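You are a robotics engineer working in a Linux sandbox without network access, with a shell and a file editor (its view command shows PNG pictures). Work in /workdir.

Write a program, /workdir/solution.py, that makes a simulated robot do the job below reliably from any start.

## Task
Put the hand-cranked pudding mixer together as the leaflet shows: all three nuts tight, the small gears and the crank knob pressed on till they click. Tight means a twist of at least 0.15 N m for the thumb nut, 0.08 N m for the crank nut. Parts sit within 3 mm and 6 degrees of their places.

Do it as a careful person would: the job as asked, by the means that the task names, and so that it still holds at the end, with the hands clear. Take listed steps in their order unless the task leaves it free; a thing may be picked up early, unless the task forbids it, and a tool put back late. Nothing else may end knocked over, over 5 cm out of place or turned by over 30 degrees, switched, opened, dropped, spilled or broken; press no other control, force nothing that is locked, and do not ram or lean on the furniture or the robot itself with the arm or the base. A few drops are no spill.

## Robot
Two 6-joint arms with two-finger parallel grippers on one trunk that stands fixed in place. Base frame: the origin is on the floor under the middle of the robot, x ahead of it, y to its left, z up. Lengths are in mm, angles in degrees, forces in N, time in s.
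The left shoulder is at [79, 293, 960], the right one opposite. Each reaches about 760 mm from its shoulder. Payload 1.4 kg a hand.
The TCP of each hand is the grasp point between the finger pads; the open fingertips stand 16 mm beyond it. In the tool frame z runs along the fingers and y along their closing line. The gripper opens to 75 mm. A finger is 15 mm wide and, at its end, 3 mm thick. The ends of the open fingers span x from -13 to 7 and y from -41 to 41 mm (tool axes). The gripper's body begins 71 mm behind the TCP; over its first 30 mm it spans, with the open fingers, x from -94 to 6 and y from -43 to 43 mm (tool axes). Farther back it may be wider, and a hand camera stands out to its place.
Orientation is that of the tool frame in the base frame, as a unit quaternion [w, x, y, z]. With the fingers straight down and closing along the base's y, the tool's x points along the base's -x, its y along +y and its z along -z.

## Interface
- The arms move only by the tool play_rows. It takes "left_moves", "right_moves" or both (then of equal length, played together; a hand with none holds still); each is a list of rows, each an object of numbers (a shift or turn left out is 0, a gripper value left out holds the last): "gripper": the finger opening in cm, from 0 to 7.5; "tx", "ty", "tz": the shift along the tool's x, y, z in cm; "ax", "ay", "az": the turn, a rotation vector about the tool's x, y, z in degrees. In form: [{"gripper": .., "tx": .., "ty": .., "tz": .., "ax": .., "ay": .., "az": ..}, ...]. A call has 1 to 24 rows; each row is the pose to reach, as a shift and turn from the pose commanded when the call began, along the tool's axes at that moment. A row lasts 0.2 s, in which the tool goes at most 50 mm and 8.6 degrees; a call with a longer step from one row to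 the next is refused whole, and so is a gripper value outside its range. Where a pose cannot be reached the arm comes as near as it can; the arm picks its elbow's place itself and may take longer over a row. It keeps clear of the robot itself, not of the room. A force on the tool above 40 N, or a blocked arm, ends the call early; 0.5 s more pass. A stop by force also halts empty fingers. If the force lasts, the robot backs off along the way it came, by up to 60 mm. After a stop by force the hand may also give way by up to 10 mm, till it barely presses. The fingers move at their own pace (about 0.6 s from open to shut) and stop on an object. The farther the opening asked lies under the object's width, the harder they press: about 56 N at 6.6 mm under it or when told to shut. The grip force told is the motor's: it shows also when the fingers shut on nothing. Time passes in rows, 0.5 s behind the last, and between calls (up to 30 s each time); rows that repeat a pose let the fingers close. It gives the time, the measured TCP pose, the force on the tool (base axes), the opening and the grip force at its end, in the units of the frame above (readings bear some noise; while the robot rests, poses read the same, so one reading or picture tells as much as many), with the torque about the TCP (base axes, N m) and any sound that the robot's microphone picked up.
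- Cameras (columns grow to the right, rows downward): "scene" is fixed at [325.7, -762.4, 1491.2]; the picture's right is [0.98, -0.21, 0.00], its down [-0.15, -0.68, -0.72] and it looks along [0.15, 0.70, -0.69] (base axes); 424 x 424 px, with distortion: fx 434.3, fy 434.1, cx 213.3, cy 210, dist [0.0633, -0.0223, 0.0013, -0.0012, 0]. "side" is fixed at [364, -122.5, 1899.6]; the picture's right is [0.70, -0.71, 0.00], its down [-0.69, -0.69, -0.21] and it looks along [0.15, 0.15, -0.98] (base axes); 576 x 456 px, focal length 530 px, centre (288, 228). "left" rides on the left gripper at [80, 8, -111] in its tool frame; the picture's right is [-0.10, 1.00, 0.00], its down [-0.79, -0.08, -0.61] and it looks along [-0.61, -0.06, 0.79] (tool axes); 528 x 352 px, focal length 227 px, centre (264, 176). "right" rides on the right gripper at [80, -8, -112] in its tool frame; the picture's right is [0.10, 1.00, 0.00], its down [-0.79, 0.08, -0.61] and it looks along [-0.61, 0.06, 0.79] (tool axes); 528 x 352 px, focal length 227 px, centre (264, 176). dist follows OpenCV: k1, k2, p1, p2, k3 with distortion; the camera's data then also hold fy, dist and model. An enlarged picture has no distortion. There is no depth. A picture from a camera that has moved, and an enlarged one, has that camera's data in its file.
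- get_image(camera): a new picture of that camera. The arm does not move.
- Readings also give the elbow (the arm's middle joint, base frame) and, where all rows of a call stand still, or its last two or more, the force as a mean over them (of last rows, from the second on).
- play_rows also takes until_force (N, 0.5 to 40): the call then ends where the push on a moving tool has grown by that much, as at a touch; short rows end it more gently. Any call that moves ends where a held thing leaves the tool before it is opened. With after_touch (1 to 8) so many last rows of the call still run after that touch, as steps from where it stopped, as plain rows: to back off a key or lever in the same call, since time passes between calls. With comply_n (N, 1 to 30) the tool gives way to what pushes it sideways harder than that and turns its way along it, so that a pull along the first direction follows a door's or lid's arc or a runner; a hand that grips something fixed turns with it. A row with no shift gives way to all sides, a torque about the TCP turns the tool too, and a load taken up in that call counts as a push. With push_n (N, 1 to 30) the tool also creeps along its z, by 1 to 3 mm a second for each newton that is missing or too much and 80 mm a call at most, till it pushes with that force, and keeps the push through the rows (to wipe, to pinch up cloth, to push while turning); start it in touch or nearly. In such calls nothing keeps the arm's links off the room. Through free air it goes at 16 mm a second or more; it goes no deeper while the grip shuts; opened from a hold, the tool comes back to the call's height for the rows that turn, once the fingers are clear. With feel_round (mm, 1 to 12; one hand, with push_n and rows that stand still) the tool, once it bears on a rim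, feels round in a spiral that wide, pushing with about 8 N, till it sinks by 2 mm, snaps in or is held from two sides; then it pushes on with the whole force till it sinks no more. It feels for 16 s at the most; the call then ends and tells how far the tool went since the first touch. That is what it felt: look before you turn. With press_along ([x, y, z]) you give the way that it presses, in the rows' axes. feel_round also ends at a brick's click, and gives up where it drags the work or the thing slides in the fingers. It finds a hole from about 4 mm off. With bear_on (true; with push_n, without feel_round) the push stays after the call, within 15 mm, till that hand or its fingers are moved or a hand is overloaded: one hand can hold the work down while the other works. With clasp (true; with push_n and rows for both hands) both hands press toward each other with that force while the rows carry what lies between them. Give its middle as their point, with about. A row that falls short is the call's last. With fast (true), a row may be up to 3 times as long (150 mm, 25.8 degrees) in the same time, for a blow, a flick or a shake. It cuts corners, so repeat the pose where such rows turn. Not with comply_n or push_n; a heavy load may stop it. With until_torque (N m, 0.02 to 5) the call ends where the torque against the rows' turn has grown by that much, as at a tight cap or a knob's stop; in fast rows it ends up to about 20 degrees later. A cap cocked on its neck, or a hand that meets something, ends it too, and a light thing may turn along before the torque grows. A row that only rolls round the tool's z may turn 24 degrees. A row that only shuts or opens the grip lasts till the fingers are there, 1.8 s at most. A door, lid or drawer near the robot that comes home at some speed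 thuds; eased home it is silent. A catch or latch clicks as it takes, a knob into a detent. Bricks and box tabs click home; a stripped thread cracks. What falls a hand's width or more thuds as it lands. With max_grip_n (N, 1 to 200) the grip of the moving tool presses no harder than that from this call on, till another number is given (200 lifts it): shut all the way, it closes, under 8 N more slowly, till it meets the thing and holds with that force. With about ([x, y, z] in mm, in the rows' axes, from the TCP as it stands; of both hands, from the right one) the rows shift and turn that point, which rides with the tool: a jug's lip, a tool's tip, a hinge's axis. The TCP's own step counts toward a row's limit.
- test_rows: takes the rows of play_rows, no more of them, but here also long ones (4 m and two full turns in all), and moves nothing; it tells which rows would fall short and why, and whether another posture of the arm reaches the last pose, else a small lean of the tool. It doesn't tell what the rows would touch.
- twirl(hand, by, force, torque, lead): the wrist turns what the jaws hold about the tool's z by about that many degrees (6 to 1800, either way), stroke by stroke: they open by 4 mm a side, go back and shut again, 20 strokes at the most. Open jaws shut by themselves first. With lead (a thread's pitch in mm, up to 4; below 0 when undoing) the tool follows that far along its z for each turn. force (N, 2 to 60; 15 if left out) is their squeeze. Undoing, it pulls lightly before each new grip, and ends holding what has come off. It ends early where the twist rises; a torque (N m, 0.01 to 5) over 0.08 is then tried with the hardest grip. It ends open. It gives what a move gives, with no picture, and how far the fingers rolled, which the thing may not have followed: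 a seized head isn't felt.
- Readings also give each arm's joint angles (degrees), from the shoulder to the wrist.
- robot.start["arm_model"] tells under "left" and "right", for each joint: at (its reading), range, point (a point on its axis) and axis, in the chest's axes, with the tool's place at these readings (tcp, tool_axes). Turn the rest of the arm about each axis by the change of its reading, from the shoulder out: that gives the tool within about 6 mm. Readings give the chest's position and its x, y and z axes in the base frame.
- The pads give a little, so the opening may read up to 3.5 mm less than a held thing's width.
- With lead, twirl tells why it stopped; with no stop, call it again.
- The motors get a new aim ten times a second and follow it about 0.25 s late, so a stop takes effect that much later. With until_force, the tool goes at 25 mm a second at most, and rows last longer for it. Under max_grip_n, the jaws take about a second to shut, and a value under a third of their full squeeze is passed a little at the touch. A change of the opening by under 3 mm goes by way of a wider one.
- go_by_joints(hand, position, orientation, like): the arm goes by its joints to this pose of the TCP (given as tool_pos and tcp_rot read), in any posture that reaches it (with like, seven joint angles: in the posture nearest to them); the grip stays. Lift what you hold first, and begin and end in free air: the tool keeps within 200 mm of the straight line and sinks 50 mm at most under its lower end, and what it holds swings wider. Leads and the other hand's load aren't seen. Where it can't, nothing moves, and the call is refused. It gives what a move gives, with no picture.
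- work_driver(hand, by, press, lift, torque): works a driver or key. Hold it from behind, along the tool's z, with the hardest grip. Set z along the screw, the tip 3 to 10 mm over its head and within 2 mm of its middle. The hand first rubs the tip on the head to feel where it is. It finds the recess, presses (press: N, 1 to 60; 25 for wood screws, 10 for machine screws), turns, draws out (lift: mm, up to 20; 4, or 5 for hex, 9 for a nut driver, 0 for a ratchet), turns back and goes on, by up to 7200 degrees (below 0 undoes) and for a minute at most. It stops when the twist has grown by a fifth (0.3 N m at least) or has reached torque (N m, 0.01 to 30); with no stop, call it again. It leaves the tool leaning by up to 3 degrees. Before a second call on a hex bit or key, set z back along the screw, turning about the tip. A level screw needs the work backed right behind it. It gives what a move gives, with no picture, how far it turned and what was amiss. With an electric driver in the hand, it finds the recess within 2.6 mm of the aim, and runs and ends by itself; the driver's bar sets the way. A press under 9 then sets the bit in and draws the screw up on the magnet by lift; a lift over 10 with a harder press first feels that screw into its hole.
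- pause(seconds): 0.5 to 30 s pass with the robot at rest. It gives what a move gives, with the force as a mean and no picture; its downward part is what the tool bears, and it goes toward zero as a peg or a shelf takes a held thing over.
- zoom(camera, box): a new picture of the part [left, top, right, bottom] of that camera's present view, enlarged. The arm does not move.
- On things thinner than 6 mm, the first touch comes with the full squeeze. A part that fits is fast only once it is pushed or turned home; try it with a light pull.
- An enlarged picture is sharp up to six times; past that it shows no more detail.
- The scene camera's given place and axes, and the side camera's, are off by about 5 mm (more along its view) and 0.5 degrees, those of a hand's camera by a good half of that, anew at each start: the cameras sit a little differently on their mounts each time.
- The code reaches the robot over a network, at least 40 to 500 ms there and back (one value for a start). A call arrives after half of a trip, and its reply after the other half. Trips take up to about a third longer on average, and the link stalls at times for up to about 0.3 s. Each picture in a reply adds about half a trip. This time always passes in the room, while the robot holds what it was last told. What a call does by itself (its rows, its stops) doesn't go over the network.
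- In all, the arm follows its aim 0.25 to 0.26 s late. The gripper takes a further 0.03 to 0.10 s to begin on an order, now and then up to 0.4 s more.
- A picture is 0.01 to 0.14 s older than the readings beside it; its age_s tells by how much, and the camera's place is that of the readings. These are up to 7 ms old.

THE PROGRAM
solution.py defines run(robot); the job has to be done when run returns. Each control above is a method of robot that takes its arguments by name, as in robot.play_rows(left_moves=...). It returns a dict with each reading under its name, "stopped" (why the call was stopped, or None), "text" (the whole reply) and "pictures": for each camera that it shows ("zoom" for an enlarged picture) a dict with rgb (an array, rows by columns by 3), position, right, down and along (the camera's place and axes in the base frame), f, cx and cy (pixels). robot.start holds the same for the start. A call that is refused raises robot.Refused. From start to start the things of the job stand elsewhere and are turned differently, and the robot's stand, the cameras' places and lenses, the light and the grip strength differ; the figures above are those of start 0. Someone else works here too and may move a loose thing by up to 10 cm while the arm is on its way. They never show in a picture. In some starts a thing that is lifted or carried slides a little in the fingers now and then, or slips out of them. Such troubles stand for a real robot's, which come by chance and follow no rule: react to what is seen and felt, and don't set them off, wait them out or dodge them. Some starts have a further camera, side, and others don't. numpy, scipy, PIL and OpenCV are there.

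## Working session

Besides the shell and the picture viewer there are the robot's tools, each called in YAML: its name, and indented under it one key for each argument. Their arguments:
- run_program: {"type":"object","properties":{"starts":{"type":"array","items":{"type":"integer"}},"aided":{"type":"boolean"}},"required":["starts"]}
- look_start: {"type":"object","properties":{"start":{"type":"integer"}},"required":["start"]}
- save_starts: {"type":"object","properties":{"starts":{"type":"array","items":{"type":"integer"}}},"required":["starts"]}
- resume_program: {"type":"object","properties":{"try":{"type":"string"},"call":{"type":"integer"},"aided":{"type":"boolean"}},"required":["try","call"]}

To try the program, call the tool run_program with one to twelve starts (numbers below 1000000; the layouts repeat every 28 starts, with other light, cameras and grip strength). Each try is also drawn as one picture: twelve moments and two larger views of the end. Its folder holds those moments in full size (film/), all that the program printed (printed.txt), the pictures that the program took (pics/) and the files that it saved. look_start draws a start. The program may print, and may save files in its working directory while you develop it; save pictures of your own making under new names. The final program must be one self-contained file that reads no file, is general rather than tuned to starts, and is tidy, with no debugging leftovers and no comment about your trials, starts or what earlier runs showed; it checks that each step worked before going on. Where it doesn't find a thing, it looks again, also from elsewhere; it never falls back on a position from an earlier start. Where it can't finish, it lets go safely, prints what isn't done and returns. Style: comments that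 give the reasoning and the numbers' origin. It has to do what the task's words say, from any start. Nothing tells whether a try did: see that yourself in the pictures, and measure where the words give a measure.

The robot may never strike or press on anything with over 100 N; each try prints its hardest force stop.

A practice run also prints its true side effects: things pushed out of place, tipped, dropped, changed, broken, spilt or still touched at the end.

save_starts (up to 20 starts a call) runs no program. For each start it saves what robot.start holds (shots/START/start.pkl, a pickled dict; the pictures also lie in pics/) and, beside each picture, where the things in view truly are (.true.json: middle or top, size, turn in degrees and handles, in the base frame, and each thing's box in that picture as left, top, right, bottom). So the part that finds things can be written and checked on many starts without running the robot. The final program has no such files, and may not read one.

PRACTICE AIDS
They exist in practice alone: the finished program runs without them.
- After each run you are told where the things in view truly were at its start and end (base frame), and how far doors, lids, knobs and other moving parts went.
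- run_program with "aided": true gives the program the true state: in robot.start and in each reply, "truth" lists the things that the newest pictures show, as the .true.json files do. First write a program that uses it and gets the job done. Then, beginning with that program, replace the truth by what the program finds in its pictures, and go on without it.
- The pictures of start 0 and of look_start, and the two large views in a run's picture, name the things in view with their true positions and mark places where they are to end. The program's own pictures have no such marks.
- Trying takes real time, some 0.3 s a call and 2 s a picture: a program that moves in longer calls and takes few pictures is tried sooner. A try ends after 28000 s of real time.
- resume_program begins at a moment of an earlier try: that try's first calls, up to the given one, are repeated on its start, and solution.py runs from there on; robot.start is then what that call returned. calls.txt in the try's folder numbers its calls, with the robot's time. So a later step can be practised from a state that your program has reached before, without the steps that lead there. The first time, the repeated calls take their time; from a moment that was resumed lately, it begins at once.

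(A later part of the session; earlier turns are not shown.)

```bash
cd /workdir && cat src/80_hands.py
```

```text
# ======================================================================================
# Taking, carrying and putting down
# ======================================================================================

class Handler(Lookout):

    def __init__(self, robot):
        super().__init__(robot)
        self.reserved = []      # outlines on the table within which nothing may be put down
        self.workplace = None   # where the bowl is to stand
        self.hemmed_in = []     # parts that no hand can take until the bowl has made way
        self.staying = []       # parts for which there is no other place
        self.tried = []         # (kind, pose of the tool) of all takings so far
        self.failed = []        # (arm, tilt) of the grips in which the part that is due did not go on

    def on_table(self, point):
        """How far inside the stretch that is known to be table a point lies."""
        return min(*(point[:2] - self.table[0]), *(self.table[1] - point[:2]))

    # ---- one part ----

    def pick(self, thing, arm, grip):
        """Take a standing part. The hand keeps its planned heading where the part is round."""
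        yaw = yaw_of(thing.T)

        def tool():
            spin = yaw - yaw_of(thing.T) if thing.kind.spins is ANY else 0
            return settled(thing.T) @ upright([0, 0, 0], spin) @ inv(grip.hold)

        def hover():
            T = hover_over(arm, tool(), grip.rise)
            if T is None:
                raise Trouble(f"the {thing.kind.name} is just out of reach in this grip")
            return T

        self.tried.append((thing.kind, tool()))
        self.go(arm, hover(), grip.gape)
        arm.approach(hover())
        if not self.look_at(arm, thing, 10):
            self.lose(thing)
            raise Trouble(f"the {thing.kind.name} is not where it was")
        arm.approach(hover())
        arm.move(tool(), pace=8)
        debug("down", gap(arm.T, tool()))
        self.look_at(arm, thing, 3)
        for _ in range(2):
            miss = gap(arm.T, tool())
            if norm(miss[:2]) > 1.8 or abs(miss[2]) > 1.5:
                arm.play([nudged(arm.aim, -0.7 * miss)])
                debug("down", gap(arm.T, tool()))
        arm.play([arm.aim] * 2, 0)
        debug("shut", gap(arm.T, tool()), arm.opening, arm.reply[arm.name + "_grip_force"])
        if not grip.holds(arm.opening) or gap(arm.T, tool())[2] > 6:
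            self.lose(thing)
            raise Trouble(f"the fingers did not get hold of the {thing.kind.name}")
        hold = inv(arm.T) @ thing.T
        # The fingers have drawn the handle to the middle between them.
        arm.held, arm.hold = thing, shifted(hold, [0, -apply(hold, thing.kind.handles[grip.handle][0])[1], 0])
        arm.grip = grip
        self.lift(arm)
        self.check_hold(arm)
        self.sight_held(arm, arm.close_up(apply(arm.T @ arm.hold, thing.shape.corners), 12))

    def lift(self, arm):
        """Draw the held part straight up, off the table or off the pin that it is on."""
        T = arm.T @ arm.hold
        points = apply(T, arm.held.kind.points)
        # On the bowl, a lid's edge may be under the cover, and would lift the whole mixer.
        aside = 3 * T[:3, 1] * (arm.held.kind is LID and T[2, 3] > TABLE + 70)
        if aside.any():
            arm.play([shifted(arm.aim, aside)] * 2)
        self.withdraw(arm, max(15, 6 - self.relief([arm.held]).room(points[points[:, 2] < points[:, 2].min() + 4], 0)), aside)

    def check_hold(self, arm):
        if not arm.grip.holds(arm.opening):
            raise Trouble(f"the {arm.held.kind.name} has slipped in the fingers")

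    def let_go(self, arm):
        thing, grip = arm.held, arm.grip
        thing.T, arm.held = arm.T @ arm.hold, None
        arm.play([arm.aim] * 2, grip.gape)
        arm.settle()
        self.withdraw(arm, grip.rise)

    def withdraw(self, arm, rise, aside=0.0):
        """Straight up, or as far as the arm's reach allows."""
        for height in np.arange(rise, 0, -4):
            hover = hover_over(arm, shifted(arm.T, aside), height)
            if hover is not None:
                arm.move(hover, pace=8)
                return

    def set_down(self, arm, T):
        tool = T @ inv(arm.hold)
        self.go(arm, shifted(tool, 12 * UP))
        arm.approach(shifted(tool, 8 * UP), 2)
        arm.move(shifted(tool, -2 * UP), pace=2.5)
        debug("put", gap(arm.T, tool), arm.force)
        self.let_go(arm)

    def put_down(self, arm, T):
        thing = arm.held
        self.set_down(arm, T)
        thing.T = upright([*thing.T[:2, 3], T[2, 3]], yaw_of(thing.T))
        if not self.look_at(arm, thing, 10):
            self.lose(thing)
            raise Trouble(f"the {thing.kind.name} did not stay where it was put down")

    def put_away(self, arm):
        """Put the held part on a free spot that the hand reaches as it now holds it."""
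        thing, relief = arm.held, self.relief([arm.held])
        grip = copy.copy(arm.grip)
        grip.hold = arm.hold
        for rank, (_, spot) in enumerate(self.spots(thing, thing.T[:3, 3], relief)):
            move = bringing([Move(0, arm, grip)], self.free_poses(thing, spot, relief), 25, relief)
            if move and move.cost < 4 + rank / 10:
                return self.put_down(arm, move.goal)
        raise Trouble(f"there is no place to put the {thing.kind.name}")

    def takes(self, thing, makeshift=False):
        """The ways to take a part, best first. A way that has been tried counts as worse."""
        takes = takings(self.arms, thing.kind, thing.T, self.relief([thing]), makeshift)
        for take in takes:
            take.cost += 1.5 * self.failed.count((take.arm, take.grip.tilt))
        for kind, tool in self.tried:
            if kind is thing.kind and norm((tool - thing.T)[:3, 3]) < 150:
                for take in takes:
                    apart = gap(thing.T @ inv(take.grip.hold), tool)
                    take.cost += 2.0 * (norm(apart[:3]) < 20 and norm(apart[3:]) < 25)
        return sorted(takes, key=lambda take: take.cost)

    def ways_to_take(self, thing):
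        """The best ways to take a part; whatever is in the way of all of them is set aside first."""
        for _ in range(3):
            takes = self.takes(thing)
            if not takes or takes[0].cost > 6.5:
                takes = sorted(takes + self.takes(thing, makeshift=True), key=lambda take: take.cost)
            if takes:
                return takes
            others = sorted((other for other in self.loose() if other is not thing),
                            key=lambda other: norm(other.T[:3, 3] - thing.T[:3, 3]))[:5]
            for blocker in others + [None]:
                relief = self.relief([thing] + ([blocker] if blocker else others))
                takes = takings(self.arms, thing.kind, thing.T, relief, True)
                if takes:
                    break
            else:
                break
            hand = apply(thing.T @ inv(takes[0].grip.hold), hand_points(75, 1))
            self.reserved.append(cv2.convexHull(hand[:, :2].astype(np.float32)))
            try:
                self.set_aside(blocker or others[0])
            finally:
                self.reserved.pop()
        if takings(self.arms, thing.kind, thing.T, self.relief([self.bowl, *self.mounted, *self.loose()]), True):
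            self.hemmed_in, self.workplace = [thing], None
        raise Trouble(f"no hand can take the {thing.kind.name}")

    def spots(self, thing, wanted, relief):
        """Free places for a part, best first: handy for the arm that works at `wanted`."""
        arm, found = reach_of(self.arms, wanted)[0], []
        middle = thing.kind.middle
        for x in range(280, 640, 20):
            for y in range(-800, 801, 20):
                spot = np.array([x, y, 0.0])
                floor = float(relief.under(spot))
                if floor < TABLE + 5 and self.on_table(spot) > 25 and norm(apply(thing.T, middle)[:2] - spot[:2]) > 30:
                    far = norm((spot - arm.linkage.base)[:2])
                    cost = max(far - 420, 300 - far, 0) / 30 + norm((spot - wanted)[:2]) / 400
                    found.append((cost + 0.8 * sum(relief.under(spot, beside) > floor + 9 for beside in (44, 60)), spot + floor * UP))
        return sorted(found, key=lambda pair: pair[0])

    def is_free(self, thing, T, relief):
        """Whether a part at pose T would lie flat and clear of all else."""
        rim = apply(T, thing.kind.rim)
        if np.ptp(relief.under(apply(T, thing.kind.points), 14)) > 0.5 or min(map(self.on_table, rim[::4])) < 5:
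            return False
        return not any(cv2.pointPolygonTest(outline, (float(x), float(y)), True) > -12
                       for outline in self.reserved for x, y, _ in rim[::2])

    def free_poses(self, thing, spot, relief):
        poses = (upright(spot, yaw_of(thing.T) + spin) @ pose(-thing.kind.middle) for spin in ANY)
        return [T for T in poses if self.is_free(thing, T, relief)]

    def set_aside(self, thing, wanted=None, onward=None):
        """Put a part on a free spot that is handy for going to `wanted`. If the way it is turned
        matters, `onward` tells how awkward a pose is for what comes next."""
        takes, relief = self.ways_to_take(thing), self.relief([thing])
        best, tried = None, 0
        for cost, spot in self.spots(thing, self.workplace[:3, 3] if wanted is None else wanted, relief):
            if best and (best.cost < cost + takes[0].cost + 0.5 or tried > 12):
                break
            poses = self.free_poses(thing, spot, relief)
            tried += bool(poses)
            for more, goals in [(onward(T), [T]) for T in poses] if onward else [(0, poses)]:
                if goals and (not best or takes[0].cost + cost + more < best.cost):
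                    move = bringing(takes[:60], goals, 25, relief)
                    if move and (not best or move.cost + cost + more < best.cost):
                        best = Move(move.cost + cost + more, move.arm, move.grip, move.goal)
        if not best:
            self.staying.append(thing)
            raise Trouble(f"there is no place to put the {thing.kind.name}")
        debug("ASIDE", thing.kind.name, thing.T[:3, 3].round(), best.arm.name, best.grip.tilt, best.grip.handle, round(best.cost, 1), best.goal[:3, 3].round(), round(yaw_of(best.goal)))
        self.put_down(best.arm, self.take_for(thing, best))

    def stand_up(self, thing):
        """Tip a fallen part over toward upright and put it on a free spot; where no hand can do that
        from where it lies, only move it."""
        kind, relief, best = thing.kind, self.relief([thing]), None

        def ease_of_tipping(T):
            return min([take.cost + tippings(take.grip)[0][0] for take in takings(self.arms, kind, T, relief)
                        if tippings(take.grip)], default=30)

        # Of the takes that differ only in their heading, the best will do.
        takes = {(take.arm, take.grip.tilt, kind.lean < 180 and take.grip.hold[1, 1] > 0): take
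                 for take in self.ways_to_take(thing)[::-1]}
        options = sorted(((take.cost + cost, take, T) for take in takes.values() for cost, T in tippings(take.grip)),
                         key=lambda option: option[0])
        # It might roll a little, so it keeps away from the table's edge.
        spots = [(cost / 2, spot) for cost, spot in self.spots(thing, thing.T[:3, 3], relief)
                 if self.on_table(spot) > 50 and relief.under(spot, 32) < spot[2] + 0.5]
        for far, spot in spots[::len(spots) // 60 + 1]:
            for cost, take, tipped in options:
                if not best or far + cost < best.cost - 1:
                    goals = (upright(spot, yaw) @ tipped for yaw in ANY)
                    goals = [T for T in goals if take.arm.joints_for(T @ inv(take.grip.hold)) is not None and self.is_free(thing, T, relief)]
                    move = bringing([Move(far + cost, take.arm, take.grip)], goals, 25, relief)
                    if move and (not best or move.cost < best.cost):
                        best = move
        if not best or best.cost > 16 and not thing.moved:
            thing.moved = True
            return self.set_aside(thing, thing.T[:3, 3], ease_of_tipping)
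        debug("STAND", kind.name, kind.lean, thing.T[:3, 3].round(), best.arm.name, best.grip.tilt, round(lean_of(best.goal @ kind.stance)), round(best.cost, 1), best.goal[:3, 3].round())
        self.pick(thing, best.arm, best.grip)
        # A part on its head is round, and the hand keeps its planned heading however the part is turned.
        self.set_down(best.arm, best.goal @ upright([0, 0, 0], yaw_of(inv(best.grip.hold) @ best.arm.hold)))
        self.lose(thing)
        self.must_search = not self.examine(kind.part, apply(thing.T, kind.middle) * [1, 1, 0] + TABLE * UP)
        if self.must_search:
            raise Trouble(f"the {kind.name} did not stay where it was put down")

    def take_for(self, thing, move):
        """Take the part, and return its goal: a round one's is turned so that the hand's heading is as planned."""
        self.pick(thing, move.arm, move.grip)
        goal = move.goal
        if thing.kind.spins is ANY:
            goal = levelled(goal, yaw_of(goal @ inv(move.grip.hold) @ move.arm.hold))
        return goal

    def align(self, arm, seat, above, looks=2, away=np.zeros(3)):
        """Bring the held part to `above` mm over its seat (a pose in the bowl's frame), by sight."""
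        def tool():
            return shifted(self.bowl.T @ seat, above * UP) @ inv(arm.hold)

        for k in range(looks):
            arm.approach(tool(), 2, away)
            self.sight_both(arm)
            debug("align", gap(arm.T @ arm.hold, shifted(self.bowl.T @ seat, above * UP)), arm.lag)
        arm.approach(tool(), 1, away)

    def sight_both(self, arm):
        """See the held part and the mixer from the same place, so that the arm's errors cancel."""
        wide = arm.picture()
        close = arm.close_up(apply(arm.T @ arm.hold, arm.held.shape.corners), 12)
        wide.T = close.T
        self.check_hold(arm)
        if not self.sight_held(arm, close):
            raise Trouble(f"the {arm.held.kind.name} can't be made out in the fingers")
        wide.cover = close.cover = arm.cover()
        if not self.sight_mixer([wide, close]):
            raise Trouble("the bowl is not where it was")

    # ---- the bowl ----

    def choose_workplace(self):
        """Where the bowl should stand, so that an upright hand can turn all three nuts."""
        start, others, options = levelled(self.bowl.T), [t for t in self.things if t not in [self.bowl] + self.mounted], []
        for dx in range(-260, 91, 10):
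            for dy in range(-120, 121, 15):
                for turn in range(-90, 91, 15):
                    T = nudged(start, np.array([dx, dy, 0, 0, 0, turn]))
                    far = [reach_of(self.arms, apply(T, [x, 0, 0]))[1] for x in (-STUD, 0, STUD)]
                    lids = max(reach_of(self.arms, apply(T, [0, y, 0]))[1] for y in (-60, 60))
                    other = max(norm((T[:3, 3] - arm.linkage.base)[:2]) for arm in self.arms)
                    cost = sum(max(r - 430, 330 - r, 0) for r in far) / 14 + max(other - 500, 0) / 40 + max(lids - 480, 0) / 30
                    makes_way = all(norm((thing.T - T)[:2, 3]) > norm((thing.T - start)[:2, 3]) + 40 for thing in self.hemmed_in)
                    cost += 10 * (not makes_way) + math.hypot(dx, dy) / 200 + abs(turn) / 50
                    # Its foot has a radius of 76 mm, and it creeps by some 25 mm while the nuts are turned.
                    if T[0, 3] > self.table[0, 0] + 105 and T[0, 3] < self.middle[0] + 10:
                        options.append((cost, T))
        best = None
        for cost, T in sorted(options, key=lambda pair: pair[0]):
            if best and best[0] <= cost:
                break
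            swept = swept_by(slide_poses(start, T), others)
            if all(thing.kind.handles and thing not in self.hemmed_in + self.staying for thing in swept):
                cost += sum({BRIDGE: 5.0, LID: 3.0, BEATER: 2.0}.get(thing.kind, 0.8) for thing in swept)
                if (not best or cost < best[0]) and self.rim_grip(T, swept):
                    best = cost, T, swept
        if not best:
            raise Trouble("there is no place within reach for the bowl")
        debug("WORKPLACE", round(best[0], 1), start[:3, 3].round(), best[1][:3, 3].round(), round(yaw_of(best[1])), [t.kind.name for t in best[2]])
        return best[1]

    def rim_grip(self, T, but=()):
        """The best (arm, pose of the tool on the bowl) for sliding the bowl to T."""
        relief, on_bowl = self.relief([self.bowl, *self.mounted, *but]), Relief(self.mounted)
        poses, found = slide_poses(levelled(self.bowl.T), T), []
        for arm in self.arms:
            for grip in rim_grips():
                if (arm.joints_for(shifted(poses[0] @ grip, 45 * UP)) is not None
                        and strain(arm, poses[0] @ grip, 30, on_bowl) is not None):
                    costs = [strain(arm, P @ grip, 30, relief) for P in poses[:-1:4] + poses[-1:]]
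                    if None not in costs:
                        # Pulled by the point that leads, the bowl follows without twisting the grip.
                        leads = unit(poses[0][:3, :3] @ (grip[:3, 3] * [1, 1, 0])) @ unit(T[:3, 3] - poses[0][:3, 3])
                        found.append((max(costs) - leads, arm, grip))
        return min(found, key=lambda option: option[0])[1:] if found else None

    def at_workplace(self):
        miss = gap(self.bowl.T, self.workplace)
        return norm(miss[:2]) < 25 and abs(miss[5]) < 12

    def bring_bowl(self):
        self.workplace = self.choose_workplace()
        if self.at_workplace() and not self.hemmed_in:
            return
        poses = slide_poses(levelled(self.bowl.T), self.workplace)
        track = np.concatenate([ring(112, at=T[:2, 3]) for T in poses] + [footprint(poses[-1])])
        self.reserved.append(cv2.convexHull(track.astype(np.float32)))
        try:
            for thing in sorted(swept_by(poses, self.loose()), key=lambda thing: thing.T[0, 3]):
                self.set_aside(thing)
        finally:
            self.reserved.pop()
        found = self.rim_grip(self.workplace)
        if not found:
            raise Trouble("no hand can take the bowl's rim")
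        arm, grip = found

        def tool(back=0):
            return levelled(self.bowl.T) @ grip @ pose([0, 0, -back])

        self.go(arm, tool(35), 30)
        arm.approach(tool(35))
        if not self.sight_mixer([arm.picture()]):
            raise Trouble("the bowl is not where it was")
        arm.approach(tool(30))
        arm.move(tool(), pace=8)
        arm.play([arm.aim] * 2, 0)
        debug("rim", arm.opening, gap(arm.T, tool()))
        held = inv(arm.T) @ self.bowl.T
        self.workplace[2, 3] = self.bowl.T[2, 3]
        path = slide_poses(levelled(self.bowl.T), self.workplace)
        aims = [arm.aim]
        for T in path:
            aims += between(aims[-1], arm.aim_for(shifted(T @ grip, 1.0 * UP)), 8)
        arm.play(aims[1:] + aims[-1:])
        debug("slid", arm.opening, arm.force, gap(arm.T @ held, self.workplace))
        self.shift_mixer(levelled(arm.T @ held))
        arm.play([arm.aim] * 2, 30)
        arm.move(arm.T @ pose([0, 0, -35]), pace=8)
        self.hemmed_in = []
        self.find_mixer()
        debug("BOWL", gap(self.bowl.T, self.workplace))
```

```bash
cd /workdir && cat src/85_mixer.py src/90_run.py
```

```text
# ======================================================================================
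# Putting the mixer together
# ======================================================================================

class Step:
    """One picture of the leaflet. The seats are poses on the bowl, or on the part `on`.

    Heights over the seat, from the parts' sizes: at `arrival` the part first comes alongside
    something, at `entry` it meets its pin, and a nut comes to `rest` on its thread. It passes what is
    alongside `swerve` mm farther out. A part that goes on two pins has them `span` mm from its middle."""

    def __init__(self, kind, seats, entry, arrival=0, on=None, swerve=0, span=0, clicks=False, rest=0, pitch=0, torque=0):
        self.kind, self.seats, self.entry, self.arrival = kind, seats, entry, max(entry, arrival)
        self.on, self.swerve, self.span, self.clicks = on, swerve, span, clicks
        self.rest, self.pitch, self.torque = rest, pitch, torque

    def has_started(self, offset):
        """Whether a part at this offset from its seat is on its pin, or on both."""
        height = offset[2] + self.span * abs(math.radians(offset[4]))
        return height < max(self.entry - 3, (self.entry + self.rest) / 2)


def pair(x, z):
    return [pose([x, 0, z]), pose([-x, 0, z])]


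# The torques are a third over those asked for; at about 0.25 N m the bowl would turn on the table.
STEPS = (
    Step(BEATER, pair(SOCKET, 7), entry=20, arrival=83),
    Step(BRIDGE, [pose([0, 0, 90])], entry=22, span=STUD),
    Step(THUMB_NUT, pair(STUD, 98), entry=14, rest=7.5, pitch=1.25, torque=0.2),
    Step(SMALL_GEAR, pair(SOCKET, 98), entry=13, clicks=True),
    Step(LARGE_GEAR, [pose([0, 0, 98])], entry=45.5),
    Step(COVER, [pose([0, 0, 98])], entry=12, arrival=46, span=PIN),
    Step(CRANK, [pose([0, 0, 24.5])], entry=9.5, arrival=21, on=LARGE_GEAR),
    Step(CRANK_NUT, [pose([0, 0, 133.4])], entry=10.1, rest=6.1, pitch=1.0, torque=0.11),
    Step(KNOB, [pose([THROW, 0, 7.8])], entry=15, on=CRANK, clicks=True),
    Step(LID, [upright([0, 0, 84.5], yaw) for yaw in (0, 180)], entry=5.5, arrival=37, swerve=3),
)


class Fitter(Handler):

    def seats_of(self, step):
        """The step's seats in the bowl's frame. The gears may have turned, so a part that bears one is looked at."""
        if not step.on:
            return step.seats
        bearer = next(thing for thing in self.mounted if thing.kind is step.on)
        arm = self.find_mixer()
        view = arm.close_up(apply(bearer.T, at_height(ring(2 * bearer.kind.extent), 20)), 3)
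        found = self.search(view, bearer, 2, 180)
        debug("bearer", round(found.score, 2), gap(found.T, bearer.T))
        if found.score > 0.4:
            bearer.T = levelled(bearer.T, yaw_of(found.T))
        on_bowl = inv(self.bowl.T) @ bearer.T
        # Of a hexagon's six ways, this is the one along the bridge.
        return [levelled(on_bowl, wrap(yaw_of(on_bowl), bearer.kind.period)) @ seat for seat in step.seats]

    def fetch(self, kind, seats, rise):
        """Take a part of that kind so that it can be brought down on one of the seats from `rise` mm
        above. Where that is much more awkward than it need be, the part is first moved to a handier
        spot; the crank and the lids bear that least. Returns the arm and the seat."""
        for hop in range(5):
            goals, options = spun([self.bowl.T @ seat for seat in seats], kind.spins), []
            things = [thing for thing in self.loose() if thing.kind is kind]
            any_grip = sorted((Move(grip.cost, arm, grip) for arm in self.arms for grip in grips_of(kind, False)),
                              key=lambda take: take.cost)
            ideal = bringing(any_grip, goals, rise, self.relief(things))
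            if not ideal:
                self.workplace = None
                break
            for thing in things:
                takes = self.takes(thing)
                move = bringing(takes, goals, rise, self.relief([thing]))
                options += [(move.cost - (takes[0].cost - takes[0].grip.cost) / 1.5, move, thing)] if move else []
            cost, move, thing = min(options, key=lambda option: option[0], default=(99, None, None))
            if cost < ideal.cost + (2.5 if kind in (CRANK, LID) else 5) + 3 * hop:
                debug("FETCH", kind.name, thing.T[:3, 3].round(), move.arm.name, move.grip.tilt, round(move.cost, 1), round(ideal.cost, 1))
                return move.arm, levelled(inv(self.bowl.T) @ self.take_for(thing, move))
            self.set_aside(thing or min(things, key=lambda thing: reach_of(self.arms, thing.T[:3, 3])[1]), goals[0][:3, 3],
                           None if kind.spins is ANY else functools.partial(turn_left, goals))
        raise Trouble(f"no hand can bring the {kind.name} to its place")

    def offset(self, T, seat):
        """The shift and turn of pose T from a seat, along the bowl's axes."""
        return gap(inv(self.bowl.T) @ T, seat)

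    def lower(self, arm, seat, above, pace=2.0):
        """Go down to `above` mm over the seat, and see where the held part has got to. The arm gives
        way by about 1 mm to the newton, so aiming too low presses only lightly."""
        arm.move(shifted(self.bowl.T @ seat, above * UP) @ inv(arm.hold), pace)
        return self.sight_offset(arm, seat)

    def sight_offset(self, arm, seat):
        force = arm.force
        self.sight_both(arm)
        debug("  at", self.offset(arm.T @ arm.hold, seat), "F", force, "true", truth_near(self, arm.held.kind, seat))
        return self.offset(arm.T @ arm.hold, seat)

    def wiggle(self, arm):
        """Rock and twist the held part under the present push, by some 3 mm at its rim."""
        swing = min(math.degrees(3.4 / arm.held.kind.extent), 8)
        part, tool = arm.T @ arm.hold, arm.T
        moves = [np.r_[1.5 * heading(phase), min(swing, 2) * heading(phase + 90) + swing * heading(phase / 2)[1] * UP]
                 for phase in range(0, 721, 40)]
        arm.play([nudged(arm.aim, gap(nudged(part, move) @ inv(arm.hold), tool)) for move in moves] + [arm.aim],
                 until_force=20)

    def press_home(self, arm, seat, step):
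        """Bring a part that has started on its pin all the way down. Returns whether it got there."""
        def is_home(offset):
            return offset[2] - step.rest < 1.8 and (norm(offset[3:5]) < 2.5 or step.kind.extent < 30)

        if step.clicks:
            for force in (4, 8, 14, 20):
                if not arm.clicked:
                    arm.play([arm.aim] * 5, push_n=force, press_along=(-UP @ arm.T[:3, :3]).round(3).tolist())
                    debug("  push", force, arm.force)
            return self.sight_offset(arm, seat)[2] < (3.0 if arm.clicked else 0.8)
        offset = self.offset(arm.T @ arm.hold, seat)
        seat = shifted(seat, offset[:3] * [1, 1, 0])        # the pin now guides it
        for _ in range(10):
            # In stages, so that it presses with no more than about 12 N where it catches on the way.
            before, offset = offset[2], self.lower(arm, seat, max(offset[2] - 10, step.rest - 4), 3)
            if not is_home(offset) and offset[2] > before - 6:
                self.wiggle(arm)
                offset = self.sight_offset(arm, seat)
                if not is_home(offset) and offset[2] > before - 2:
                    return False
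            if is_home(offset):
                return True
        return False

    def hook_on(self, arm, seat, step, attempt):
        """Start the crank on its hexagon, which has no lead-in and 0.3 mm of play.

        Tipped by 10 degrees and set 3.5 mm toward its low side, the hole takes in a side of the
        hexagon even from 2 mm off. Drawn back under a light touch, its walls lead the rest in.
        Friction and the arm's give hold the crank back, so the hand aims far past the middle, and shakes."""
        def tipped(way, slide, aside=0.0, tip=10.0):
            return seat @ pose(slide * heading(way) + aside * heading(way + 90), rot(tip * heading(way + 90)))

        def tool(way, slide, aside, tip, above):
            return shifted(self.bowl.T @ tipped(way, slide, aside, tip), (step.entry + above) * UP) @ inv(arm.hold)

        def shake(start, end):
            """From one (slide, aside, tip, height) to another, swaying sideways and up and down."""
            arm.play([arm.aim_for(tool(way, *(start + (end - start) * min(k / 8, 1) + min(k / 8, 1) * np.array(
                [0, 4 * heading(45 * k)[1], 0, 1.5 * heading(60 * k)[1]])))) for k in range(1, 25)])
            return self.sight_offset(arm, seat)

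        # A hand that presses gives way outward, so the draw goes that way too. The low side can't be
        # that of the crank's own arm, which would touch the cover.
        ways = [way for way in range(60, 360, 60)
                if all(arm.joints_for(tool(way, slide, 0, 10, above)) is not None for slide, above in ((4, 12), (-12, -5)))]
        ways.sort(key=lambda way: -heading(way) @ apply(inv(self.bowl.T @ seat), arm.linkage.base))
        way = (ways + [180, 120])[attempt % 2]
        self.align(arm, tipped(way, 3.5), step.entry + 5, 1 if attempt else 2, -(self.bowl.T @ seat)[:3, :3] @ heading(way))
        arm.play([arm.aim_for(tool(way, 3.5, 0, 10, above)) for above in (3, 1, -1, -2.5, -2.5)])
        now, goal = np.array([3.5, 0, 10, -2.5]), np.array([-8, 0, 10, -3.5])
        for _ in range(4):
            offset, now = shake(now, goal), goal
            slide, aside, _ = rot([0, 0, -yaw_of(seat) - way]) @ offset[:3]
            debug("HOOK", way, arm.grip.tilt, now, round(slide, 1), round(aside, 1), round(offset[2], 1))
            if step.has_started(offset) or slide < -2 or abs(aside) > 2.5:
                break
            # Short of the middle it needs a harder draw; at the middle, less tip and more weight.
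            goal = now + ([-3.5, -1.5 * aside, 0, 0] if slide > 0.8 else [0, -1.5 * aside, -3, -1.5])
        ease = np.r_[np.linspace(now, [now[0], now[1], 0, -7], 8), np.linspace([now[0], now[1], 0, -7], [0, 0, 0, -7], 8)]
        arm.play([arm.aim_for(tool(way, *numbers)) for numbers in ease])
        return self.sight_offset(arm, seat)

    def insert(self, arm, seat, step, away):
        """Put the held part on its pin; where it lands on top, lift it and aim again.

        A pin takes a part from about 1 mm off, and sight may err as much. `odds` tells, for each
        offset as seen, how likely it is to be the true place; each miss lowers it there."""
        shifts = np.stack(np.meshgrid(np.arange(-4, 4.1, 0.25), np.arange(-4, 4.1, 0.25), [0.0]), -1)[:, :, 0]
        odds = (1 + (shifts ** 2).sum(2) / 2.5) ** -2
        arm.clicked = False
        for attempt in range(9):
            shift = shifts.reshape(-1, 3)[cv2.GaussianBlur(odds, (0, 0), 3).argmax()]   # it lands within 0.75 mm of its aim
            if step.kind is CRANK:
                offset = landed = self.hook_on(arm, seat, step, attempt)
            else:
                self.align(arm, shifted(seat, shift), step.entry + 5, 1 if attempt else 2, away)
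                offset = landed = self.lower(arm, shifted(seat, shift), step.entry - 6.5) + np.r_[shift, 0, 0, 0]
                if not step.has_started(offset):
                    self.wiggle(arm)
                    offset = self.sight_offset(arm, seat)
                    debug("WIGGLE", step.has_started(offset))
            if step.has_started(offset) and self.press_home(arm, seat, step):
                debug("ON", step.kind.name, attempt)
                return
            debug("STUCK", attempt, shift[:2], landed[:2])
            for missed in (shift, landed):      # under the push it may have slid from the one to the other
                odds *= 1 - 0.6 * np.exp(-((shifts[..., :2] - missed[:2]) ** 2).sum(2) / 1.3)
            clear = step.entry + 5 - self.offset(arm.T @ arm.hold, seat)[2]
            free = shifted(arm.aim, step.swerve * away)
            arm.play([free] * 2 + between(free, shifted(free, (clear + arm.read[2, 3] - arm.aim[2, 3]) * UP), 4))
        raise Trouble(f"the {step.kind.name} does not go on")

    def sight_seated(self, arm, thing, seat):
        """Look for a part that has been let go on its seat. Returns whether it is to be seen there."""
        view = arm.close_up(apply(thing.T, thing.shape.corners), 6)
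        blockers = self.blockers(view, thing.T[:3, 3], [thing])
        starts = thing.T, self.bowl.T @ levelled(seat, yaw_of(inv(self.bowl.T) @ thing.T))
        best = max((fit([view], thing.shape, T, [1, 1, 3, 2, 2, 4], blockers, reach) for T in starts for reach in (1.5, 3)),
                   key=lambda found: found.score)
        debug("SEATED", thing.kind.name, round(best.score, 2), self.offset(best.T, seat), "true", truth_near(self, thing.kind, seat))
        if best.score > 0.4:
            thing.T = best.T
        return best.score > 0.4

    def check_seated(self, arm, thing, seat):
        """Sight errs by up to 1.5 mm and a degree, and a part that has caught somewhere stands 5 mm or more too high."""
        if not (self.sight_mixer([arm.picture()]) and self.sight_seated(arm, thing, seat)
                or self.sight_seated(self.find_mixer(), thing, seat)):
            self.lose(thing)
            raise Trouble(f"the {thing.kind.name} is not to be seen in its place")
        heights = apply(inv(self.bowl.T @ seat) @ thing.T, thing.kind.rim)[:, 2]
        if not arm.clicked and (heights.mean() > 2.8 or heights.max() > 4.5):
            raise Trouble(f"the {thing.kind.name} does not sit right")

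    def mount(self, step):
        """Fetch a part of the step and put it on a free seat."""
        taken = [apply(inv(self.bowl.T) @ thing.T, thing.kind.middle) for thing in self.mounted if thing.kind is step.kind]
        seats = [seat for seat in self.seats_of(step)
                 if all(norm(apply(seat, step.kind.middle) - middle) > 30 for middle in taken)]
        arm, seat = self.fetch(step.kind, seats, step.arrival + 16)
        self.failed.append((arm, arm.grip.tilt))        # until the part is on
        thing, passing = arm.held, seat @ pose([0, step.swerve, 0])
        away = (self.bowl.T @ seat)[:3, 1] * (step.swerve > 0)
        if step.kind is BRIDGE:     # once over its place it hides the ears, so these are first seen from aside
            passing = min((seat @ pose([0, y, 0]) for y in (-45, 45)),
                          key=lambda T: norm((self.bowl.T @ T)[:3, 3] - arm.linkage.base))
        self.go(arm, shifted(self.bowl.T @ passing, (step.arrival + 12) * UP) @ inv(arm.hold))
        if step.kind is BRIDGE:
            self.align(arm, passing, step.entry + 8, 1)
        if step.arrival > step.entry:
            self.align(arm, passing, step.arrival + 6, 1, away)
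            arm.move(shifted(self.bowl.T @ passing, (step.entry + 10) * UP) @ inv(arm.hold), 6)
        self.insert(arm, seat, step, away)
        if step.swerve:     # drawn against the bowl's rim, a lid finds its middle
            arm.move(shifted(self.bowl.T @ passing, -UP) @ inv(arm.hold), 1.5)
        self.let_go(arm)
        seat = shifted(seat, step.rest * UP)
        self.check_seated(arm, thing, seat)
        thing.T = self.bowl.T @ levelled(seat, yaw_of(inv(self.bowl.T) @ thing.T) if step.kind.extent < 60 else None)
        self.mounted.append(thing)
        self.failed = []

    # ---- nuts ----

    def winding(self, seat, kind):
        """The arm, its grip and the longest run of the hand's headings in which it can hold a nut on its stud."""
        relief, best = self.relief(), None
        for tilt in (0, 10, 20, 30):
            grip = Grip(kind, 1, 0, tilt, 10)
            for arm in self.arms:
                out = self.bowl.T[:3] @ seat[:, 3] - arm.linkage.base
                run, middle = [], math.degrees(math.atan2(out[1], out[0]))
                for yaw in middle + np.arange(-120, 121, 10):
                    tool = levelled(self.bowl.T @ seat, yaw) @ inv(grip.hold)
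                    fits = strain(arm, tool, grip.gape, relief) is not None and all(
                        arm.joints_for(shifted(tool, up * UP), 6) is not None for up in (0, 30))
                    run = run + [yaw] if fits else []
                    if len(run) > 3 and (not best or len(run) - tilt / 4 > best[0]):
                        best = len(run) - tilt / 4, arm, grip, run[-1], run[0]
        if not best:
            raise Trouble(f"no hand can turn the {kind.name}")
        return best[1:]

    def wind(self, nut, step):
        """Screw a nut that rests on its thread down and tight, stroke by stroke, looking after each."""
        seat = min(step.seats, key=lambda seat: norm(self.offset(nut.T, seat)[:3]))
        arm, grip, first, last = self.winding(seat, nut.kind)
        debug("WIND", arm.name, grip.tilt, round(first - last))

        def tool(yaw, above):
            return shifted(levelled(self.bowl.T @ seat, yaw), above * UP) @ inv(grip.hold)

        def sweep(a, b, above, pace, **options):
            aims = [arm.aim]
            for yaw in np.linspace(a, b, math.ceil(abs(b - a) / pace) + 2)[1:]:
                aims += between(aims[-1], arm.aim_for(tool(yaw, above)), 20)
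            stopped = arm.play(aims[1:], **options)
            return stopped, (a + b) / 2 + wrap(yaw_of(arm.T @ grip.hold) - (a + b) / 2)

        def look():
            if not self.sight_mixer([arm.picture()]):
                raise Trouble("the bowl is not where it was")
            if not self.look_at(arm, nut, 2):
                self.lose(nut)
                raise Trouble(f"the {nut.kind.name} is no longer on its stud")
            seen = self.offset(nut.T, seat)[2]
            nut.T = shifted(levelled(self.bowl.T @ seat, yaw_of(nut.T)), max(seen, 0) * UP)
            return seen

        def stroke(height, angle, pace, squeeze, torque):
            """Returns whether the twist has risen by that torque, and the nut's height."""
            arm.play([arm.aim], 0, max_grip_n=squeeze)
            stopped, yaw = sweep(first, first - angle, height - 3, pace, until_torque=torque)
            debug("  stroke", round(first - yaw), bool(stopped), arm.opening, arm.reply[arm.name + "_moment"], (stopped or "")[25:60])
            height = max(height - step.pitch * (first - yaw) / 360, 0)
            arm.play([arm.aim], grip.gape)
            sweep(yaw, first, height, 7)
            arm.settle()
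            nut.T = shifted(levelled(self.bowl.T @ seat, yaw_of(nut.T)), height * UP)
            height = look()
            debug("  height", round(height, 1), truth_near(self, nut.kind, seat))
            return "torque" in (stopped or ""), height

        self.go(arm, tool(first, step.rest + 20), grip.gape)
        arm.approach(tool(first, step.rest + 20))
        height = look()
        arm.move(tool(first, height), pace=6)
        # Twice the strokes that the thread needs. The soft grip slips before the bowl would turn.
        stops = 0
        for _ in range(math.ceil(720 * step.rest / step.pitch / (first - last)) + 6):
            before = self.bowl.T
            stopped, height = stroke(height, *((20, 2, 30, step.torque) if stops else (first - last, 7, 14, 0.08)))
            stopped |= bool(stops) and abs(gap(self.bowl.T, before)[5]) > 3
            # It is down if it stops less than 3.5 mm up, which is twice what sight may err by.
            stops = stops + 1 if stopped and height < 3.5 else 0
            if stops == 3:
                nut.tight = True
                break
        arm.play(arm.line(arm.aim_for(tool(first, 25)), 8), max_grip_n=200)
        if not nut.tight:
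            raise Trouble(f"the {nut.kind.name} does not get tight")

    # ---- the crank's turn ----

    def square_crank(self):
        """Turn the crank back along the bridge, if the work on it or beside it has turned it."""
        for _ in range(8):
            seat = self.seats_of(next(step for step in STEPS if step.kind is KNOB))[0]
            askew = wrap(yaw_of(seat), 180)
            debug("ASKEW", round(askew, 1))
            if abs(askew) < 2.5:
                return
            self.turn_crank(seat, -np.clip(askew, -18, 18))
        raise Trouble("the crank does not stay along the bridge")

    def turn_crank(self, seat, angle):
        """Fingers that shut gently along the knob's circle bring it to the middle between them."""
        knob = next(thing for thing in self.mounted if thing.kind is KNOB)
        knob.T, goal = self.bowl.T @ seat, upright([0, 0, 0], angle) @ seat
        takes = [take for take in takings(self.arms, KNOB, self.bowl.T @ goal, self.relief([knob]))
                 if abs(take.grip.hold[1, 1]) > 0.8]
        if not takes:
            raise Trouble("no hand can turn the crank")
        take = min(takes, key=lambda take: take.cost - 10 * abs(take.grip.hold[1, 1]))
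        arm = take.arm

        def tool(above):
            return shifted(self.bowl.T @ goal, above * UP) @ inv(take.grip.hold)

        self.go(arm, tool(25), 70)
        arm.approach(tool(25))
        self.sight_mixer([arm.picture()])
        arm.approach(tool(22))
        arm.move(tool(3), pace=8)
        arm.play([arm.aim] * 2, 0, max_grip_n=10)
        arm.play([arm.aim] * 2, take.grip.gape, max_grip_n=200)
        knob.T = self.bowl.T @ goal
        self.withdraw(arm, 25)

    # ---- the whole job ----

    def stand_all_up(self):
        for _ in range(6):
            fallen = [thing for thing in self.loose() if thing.kind.lean]
            if not fallen:
                return
            self.stand_up(fallen[0])
        raise Trouble("a part does not stay upright")

    def do(self, step):
        """Whatever is left of a step."""
        while True:
            if self.workplace is None:
                self.bring_bowl()
            self.stand_all_up()
            done = [thing for thing in self.mounted if thing.kind is step.kind]
            slack = [thing for thing in done if step.pitch and not thing.tight]
            if slack:
                self.wind(slack[0], step)
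            elif len(done) < len(step.seats):
                self.mount(step)
            else:
                return self.square_crank() if step.kind in (KNOB, LID) else None
            dump(self, step.kind.name.replace(" ", "") + str(len(done)) + "t" * bool(slack))

    def still_holds(self, arm):
        """After a stop, let the fingers come to rest: the part may have slipped out of them."""
        arm.rest()
        arm.adrift = True
        arm.settle()
        if arm.held and arm.opening < 4:
            arm.held.T = arm.T @ arm.hold
            self.lose(arm.held)
            arm.held = None
        return arm.held

    def free_hand(self):
        """Leave the busy hand empty and clear of things."""
        arm = self.busy
        if not self.still_holds(arm):
            arm.play([arm.aim] * 2, min(arm.opening + 12, 75), max_grip_n=200)
            return self.withdraw(arm, 30)
        try:
            self.lift(arm)
            self.sight_held(arm, arm.close_up(apply(arm.T @ arm.hold, arm.held.shape.corners), 20))
            self.put_away(arm)
        except Trouble:
            thing = self.still_holds(arm)
            if thing:       # rather than drag it about, set it on whatever is under it
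                drop = self.relief([thing]).room(apply(arm.T, body_of(arm)), 0)
                arm.move(shifted(arm.T, -max(drop, 0) * UP), 5, until_force=12)
                self.let_go(arm)
                self.lose(thing)
            raise

    def persist(self, step):
        """Do a step; after any trouble, take stock and go on from there."""
        searches = 0
        for attempt in range(12):
            try:
                if attempt:
                    self.free_hand()
                    self.find_mixer()
                    if self.workplace is not None and not self.at_workplace():
                        self.workplace = None
                # What is not needed yet may still turn up once other things have been moved.
                if self.must_search or step.kind in self.missing():
                    self.find_missing(); surveyed(self)
                if step.kind not in self.missing():
                    return self.do(step)
                searches += 1
            except Trouble as trouble:
                print(f"Trying again: {trouble}.")
                debug("TROUBLE", trouble); on_trouble(self)
            if searches == 2:
                raise Trouble(f"a {step.kind.name} is not to be found")
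        raise Trouble("it went wrong too often")


def run(robot):
    robot = Tap(robot)
    fitter, left = Fitter(robot), list(STEPS)
    try:
        fitter.learn_arms()
        while left:
            fitter.persist(left[0])
            left.pop(0)
    except Trouble as trouble:
        print(f"Giving up: {trouble}. Not fitted: " + ", ".join(step.kind.name for step in left) + ".")
    for job in [fitter.free_hand] * bool(left) + [functools.partial(fitter.park, arm) for arm in fitter.arms]:
        try:
            job()
        except Trouble as trouble:
            print(f"A hand is not quite clear: {trouble}.")
    if not left:
        print("The mixer is put together.")
    debug("THE END", [step.kind.name for step in left]); final_truth(fitter)
```

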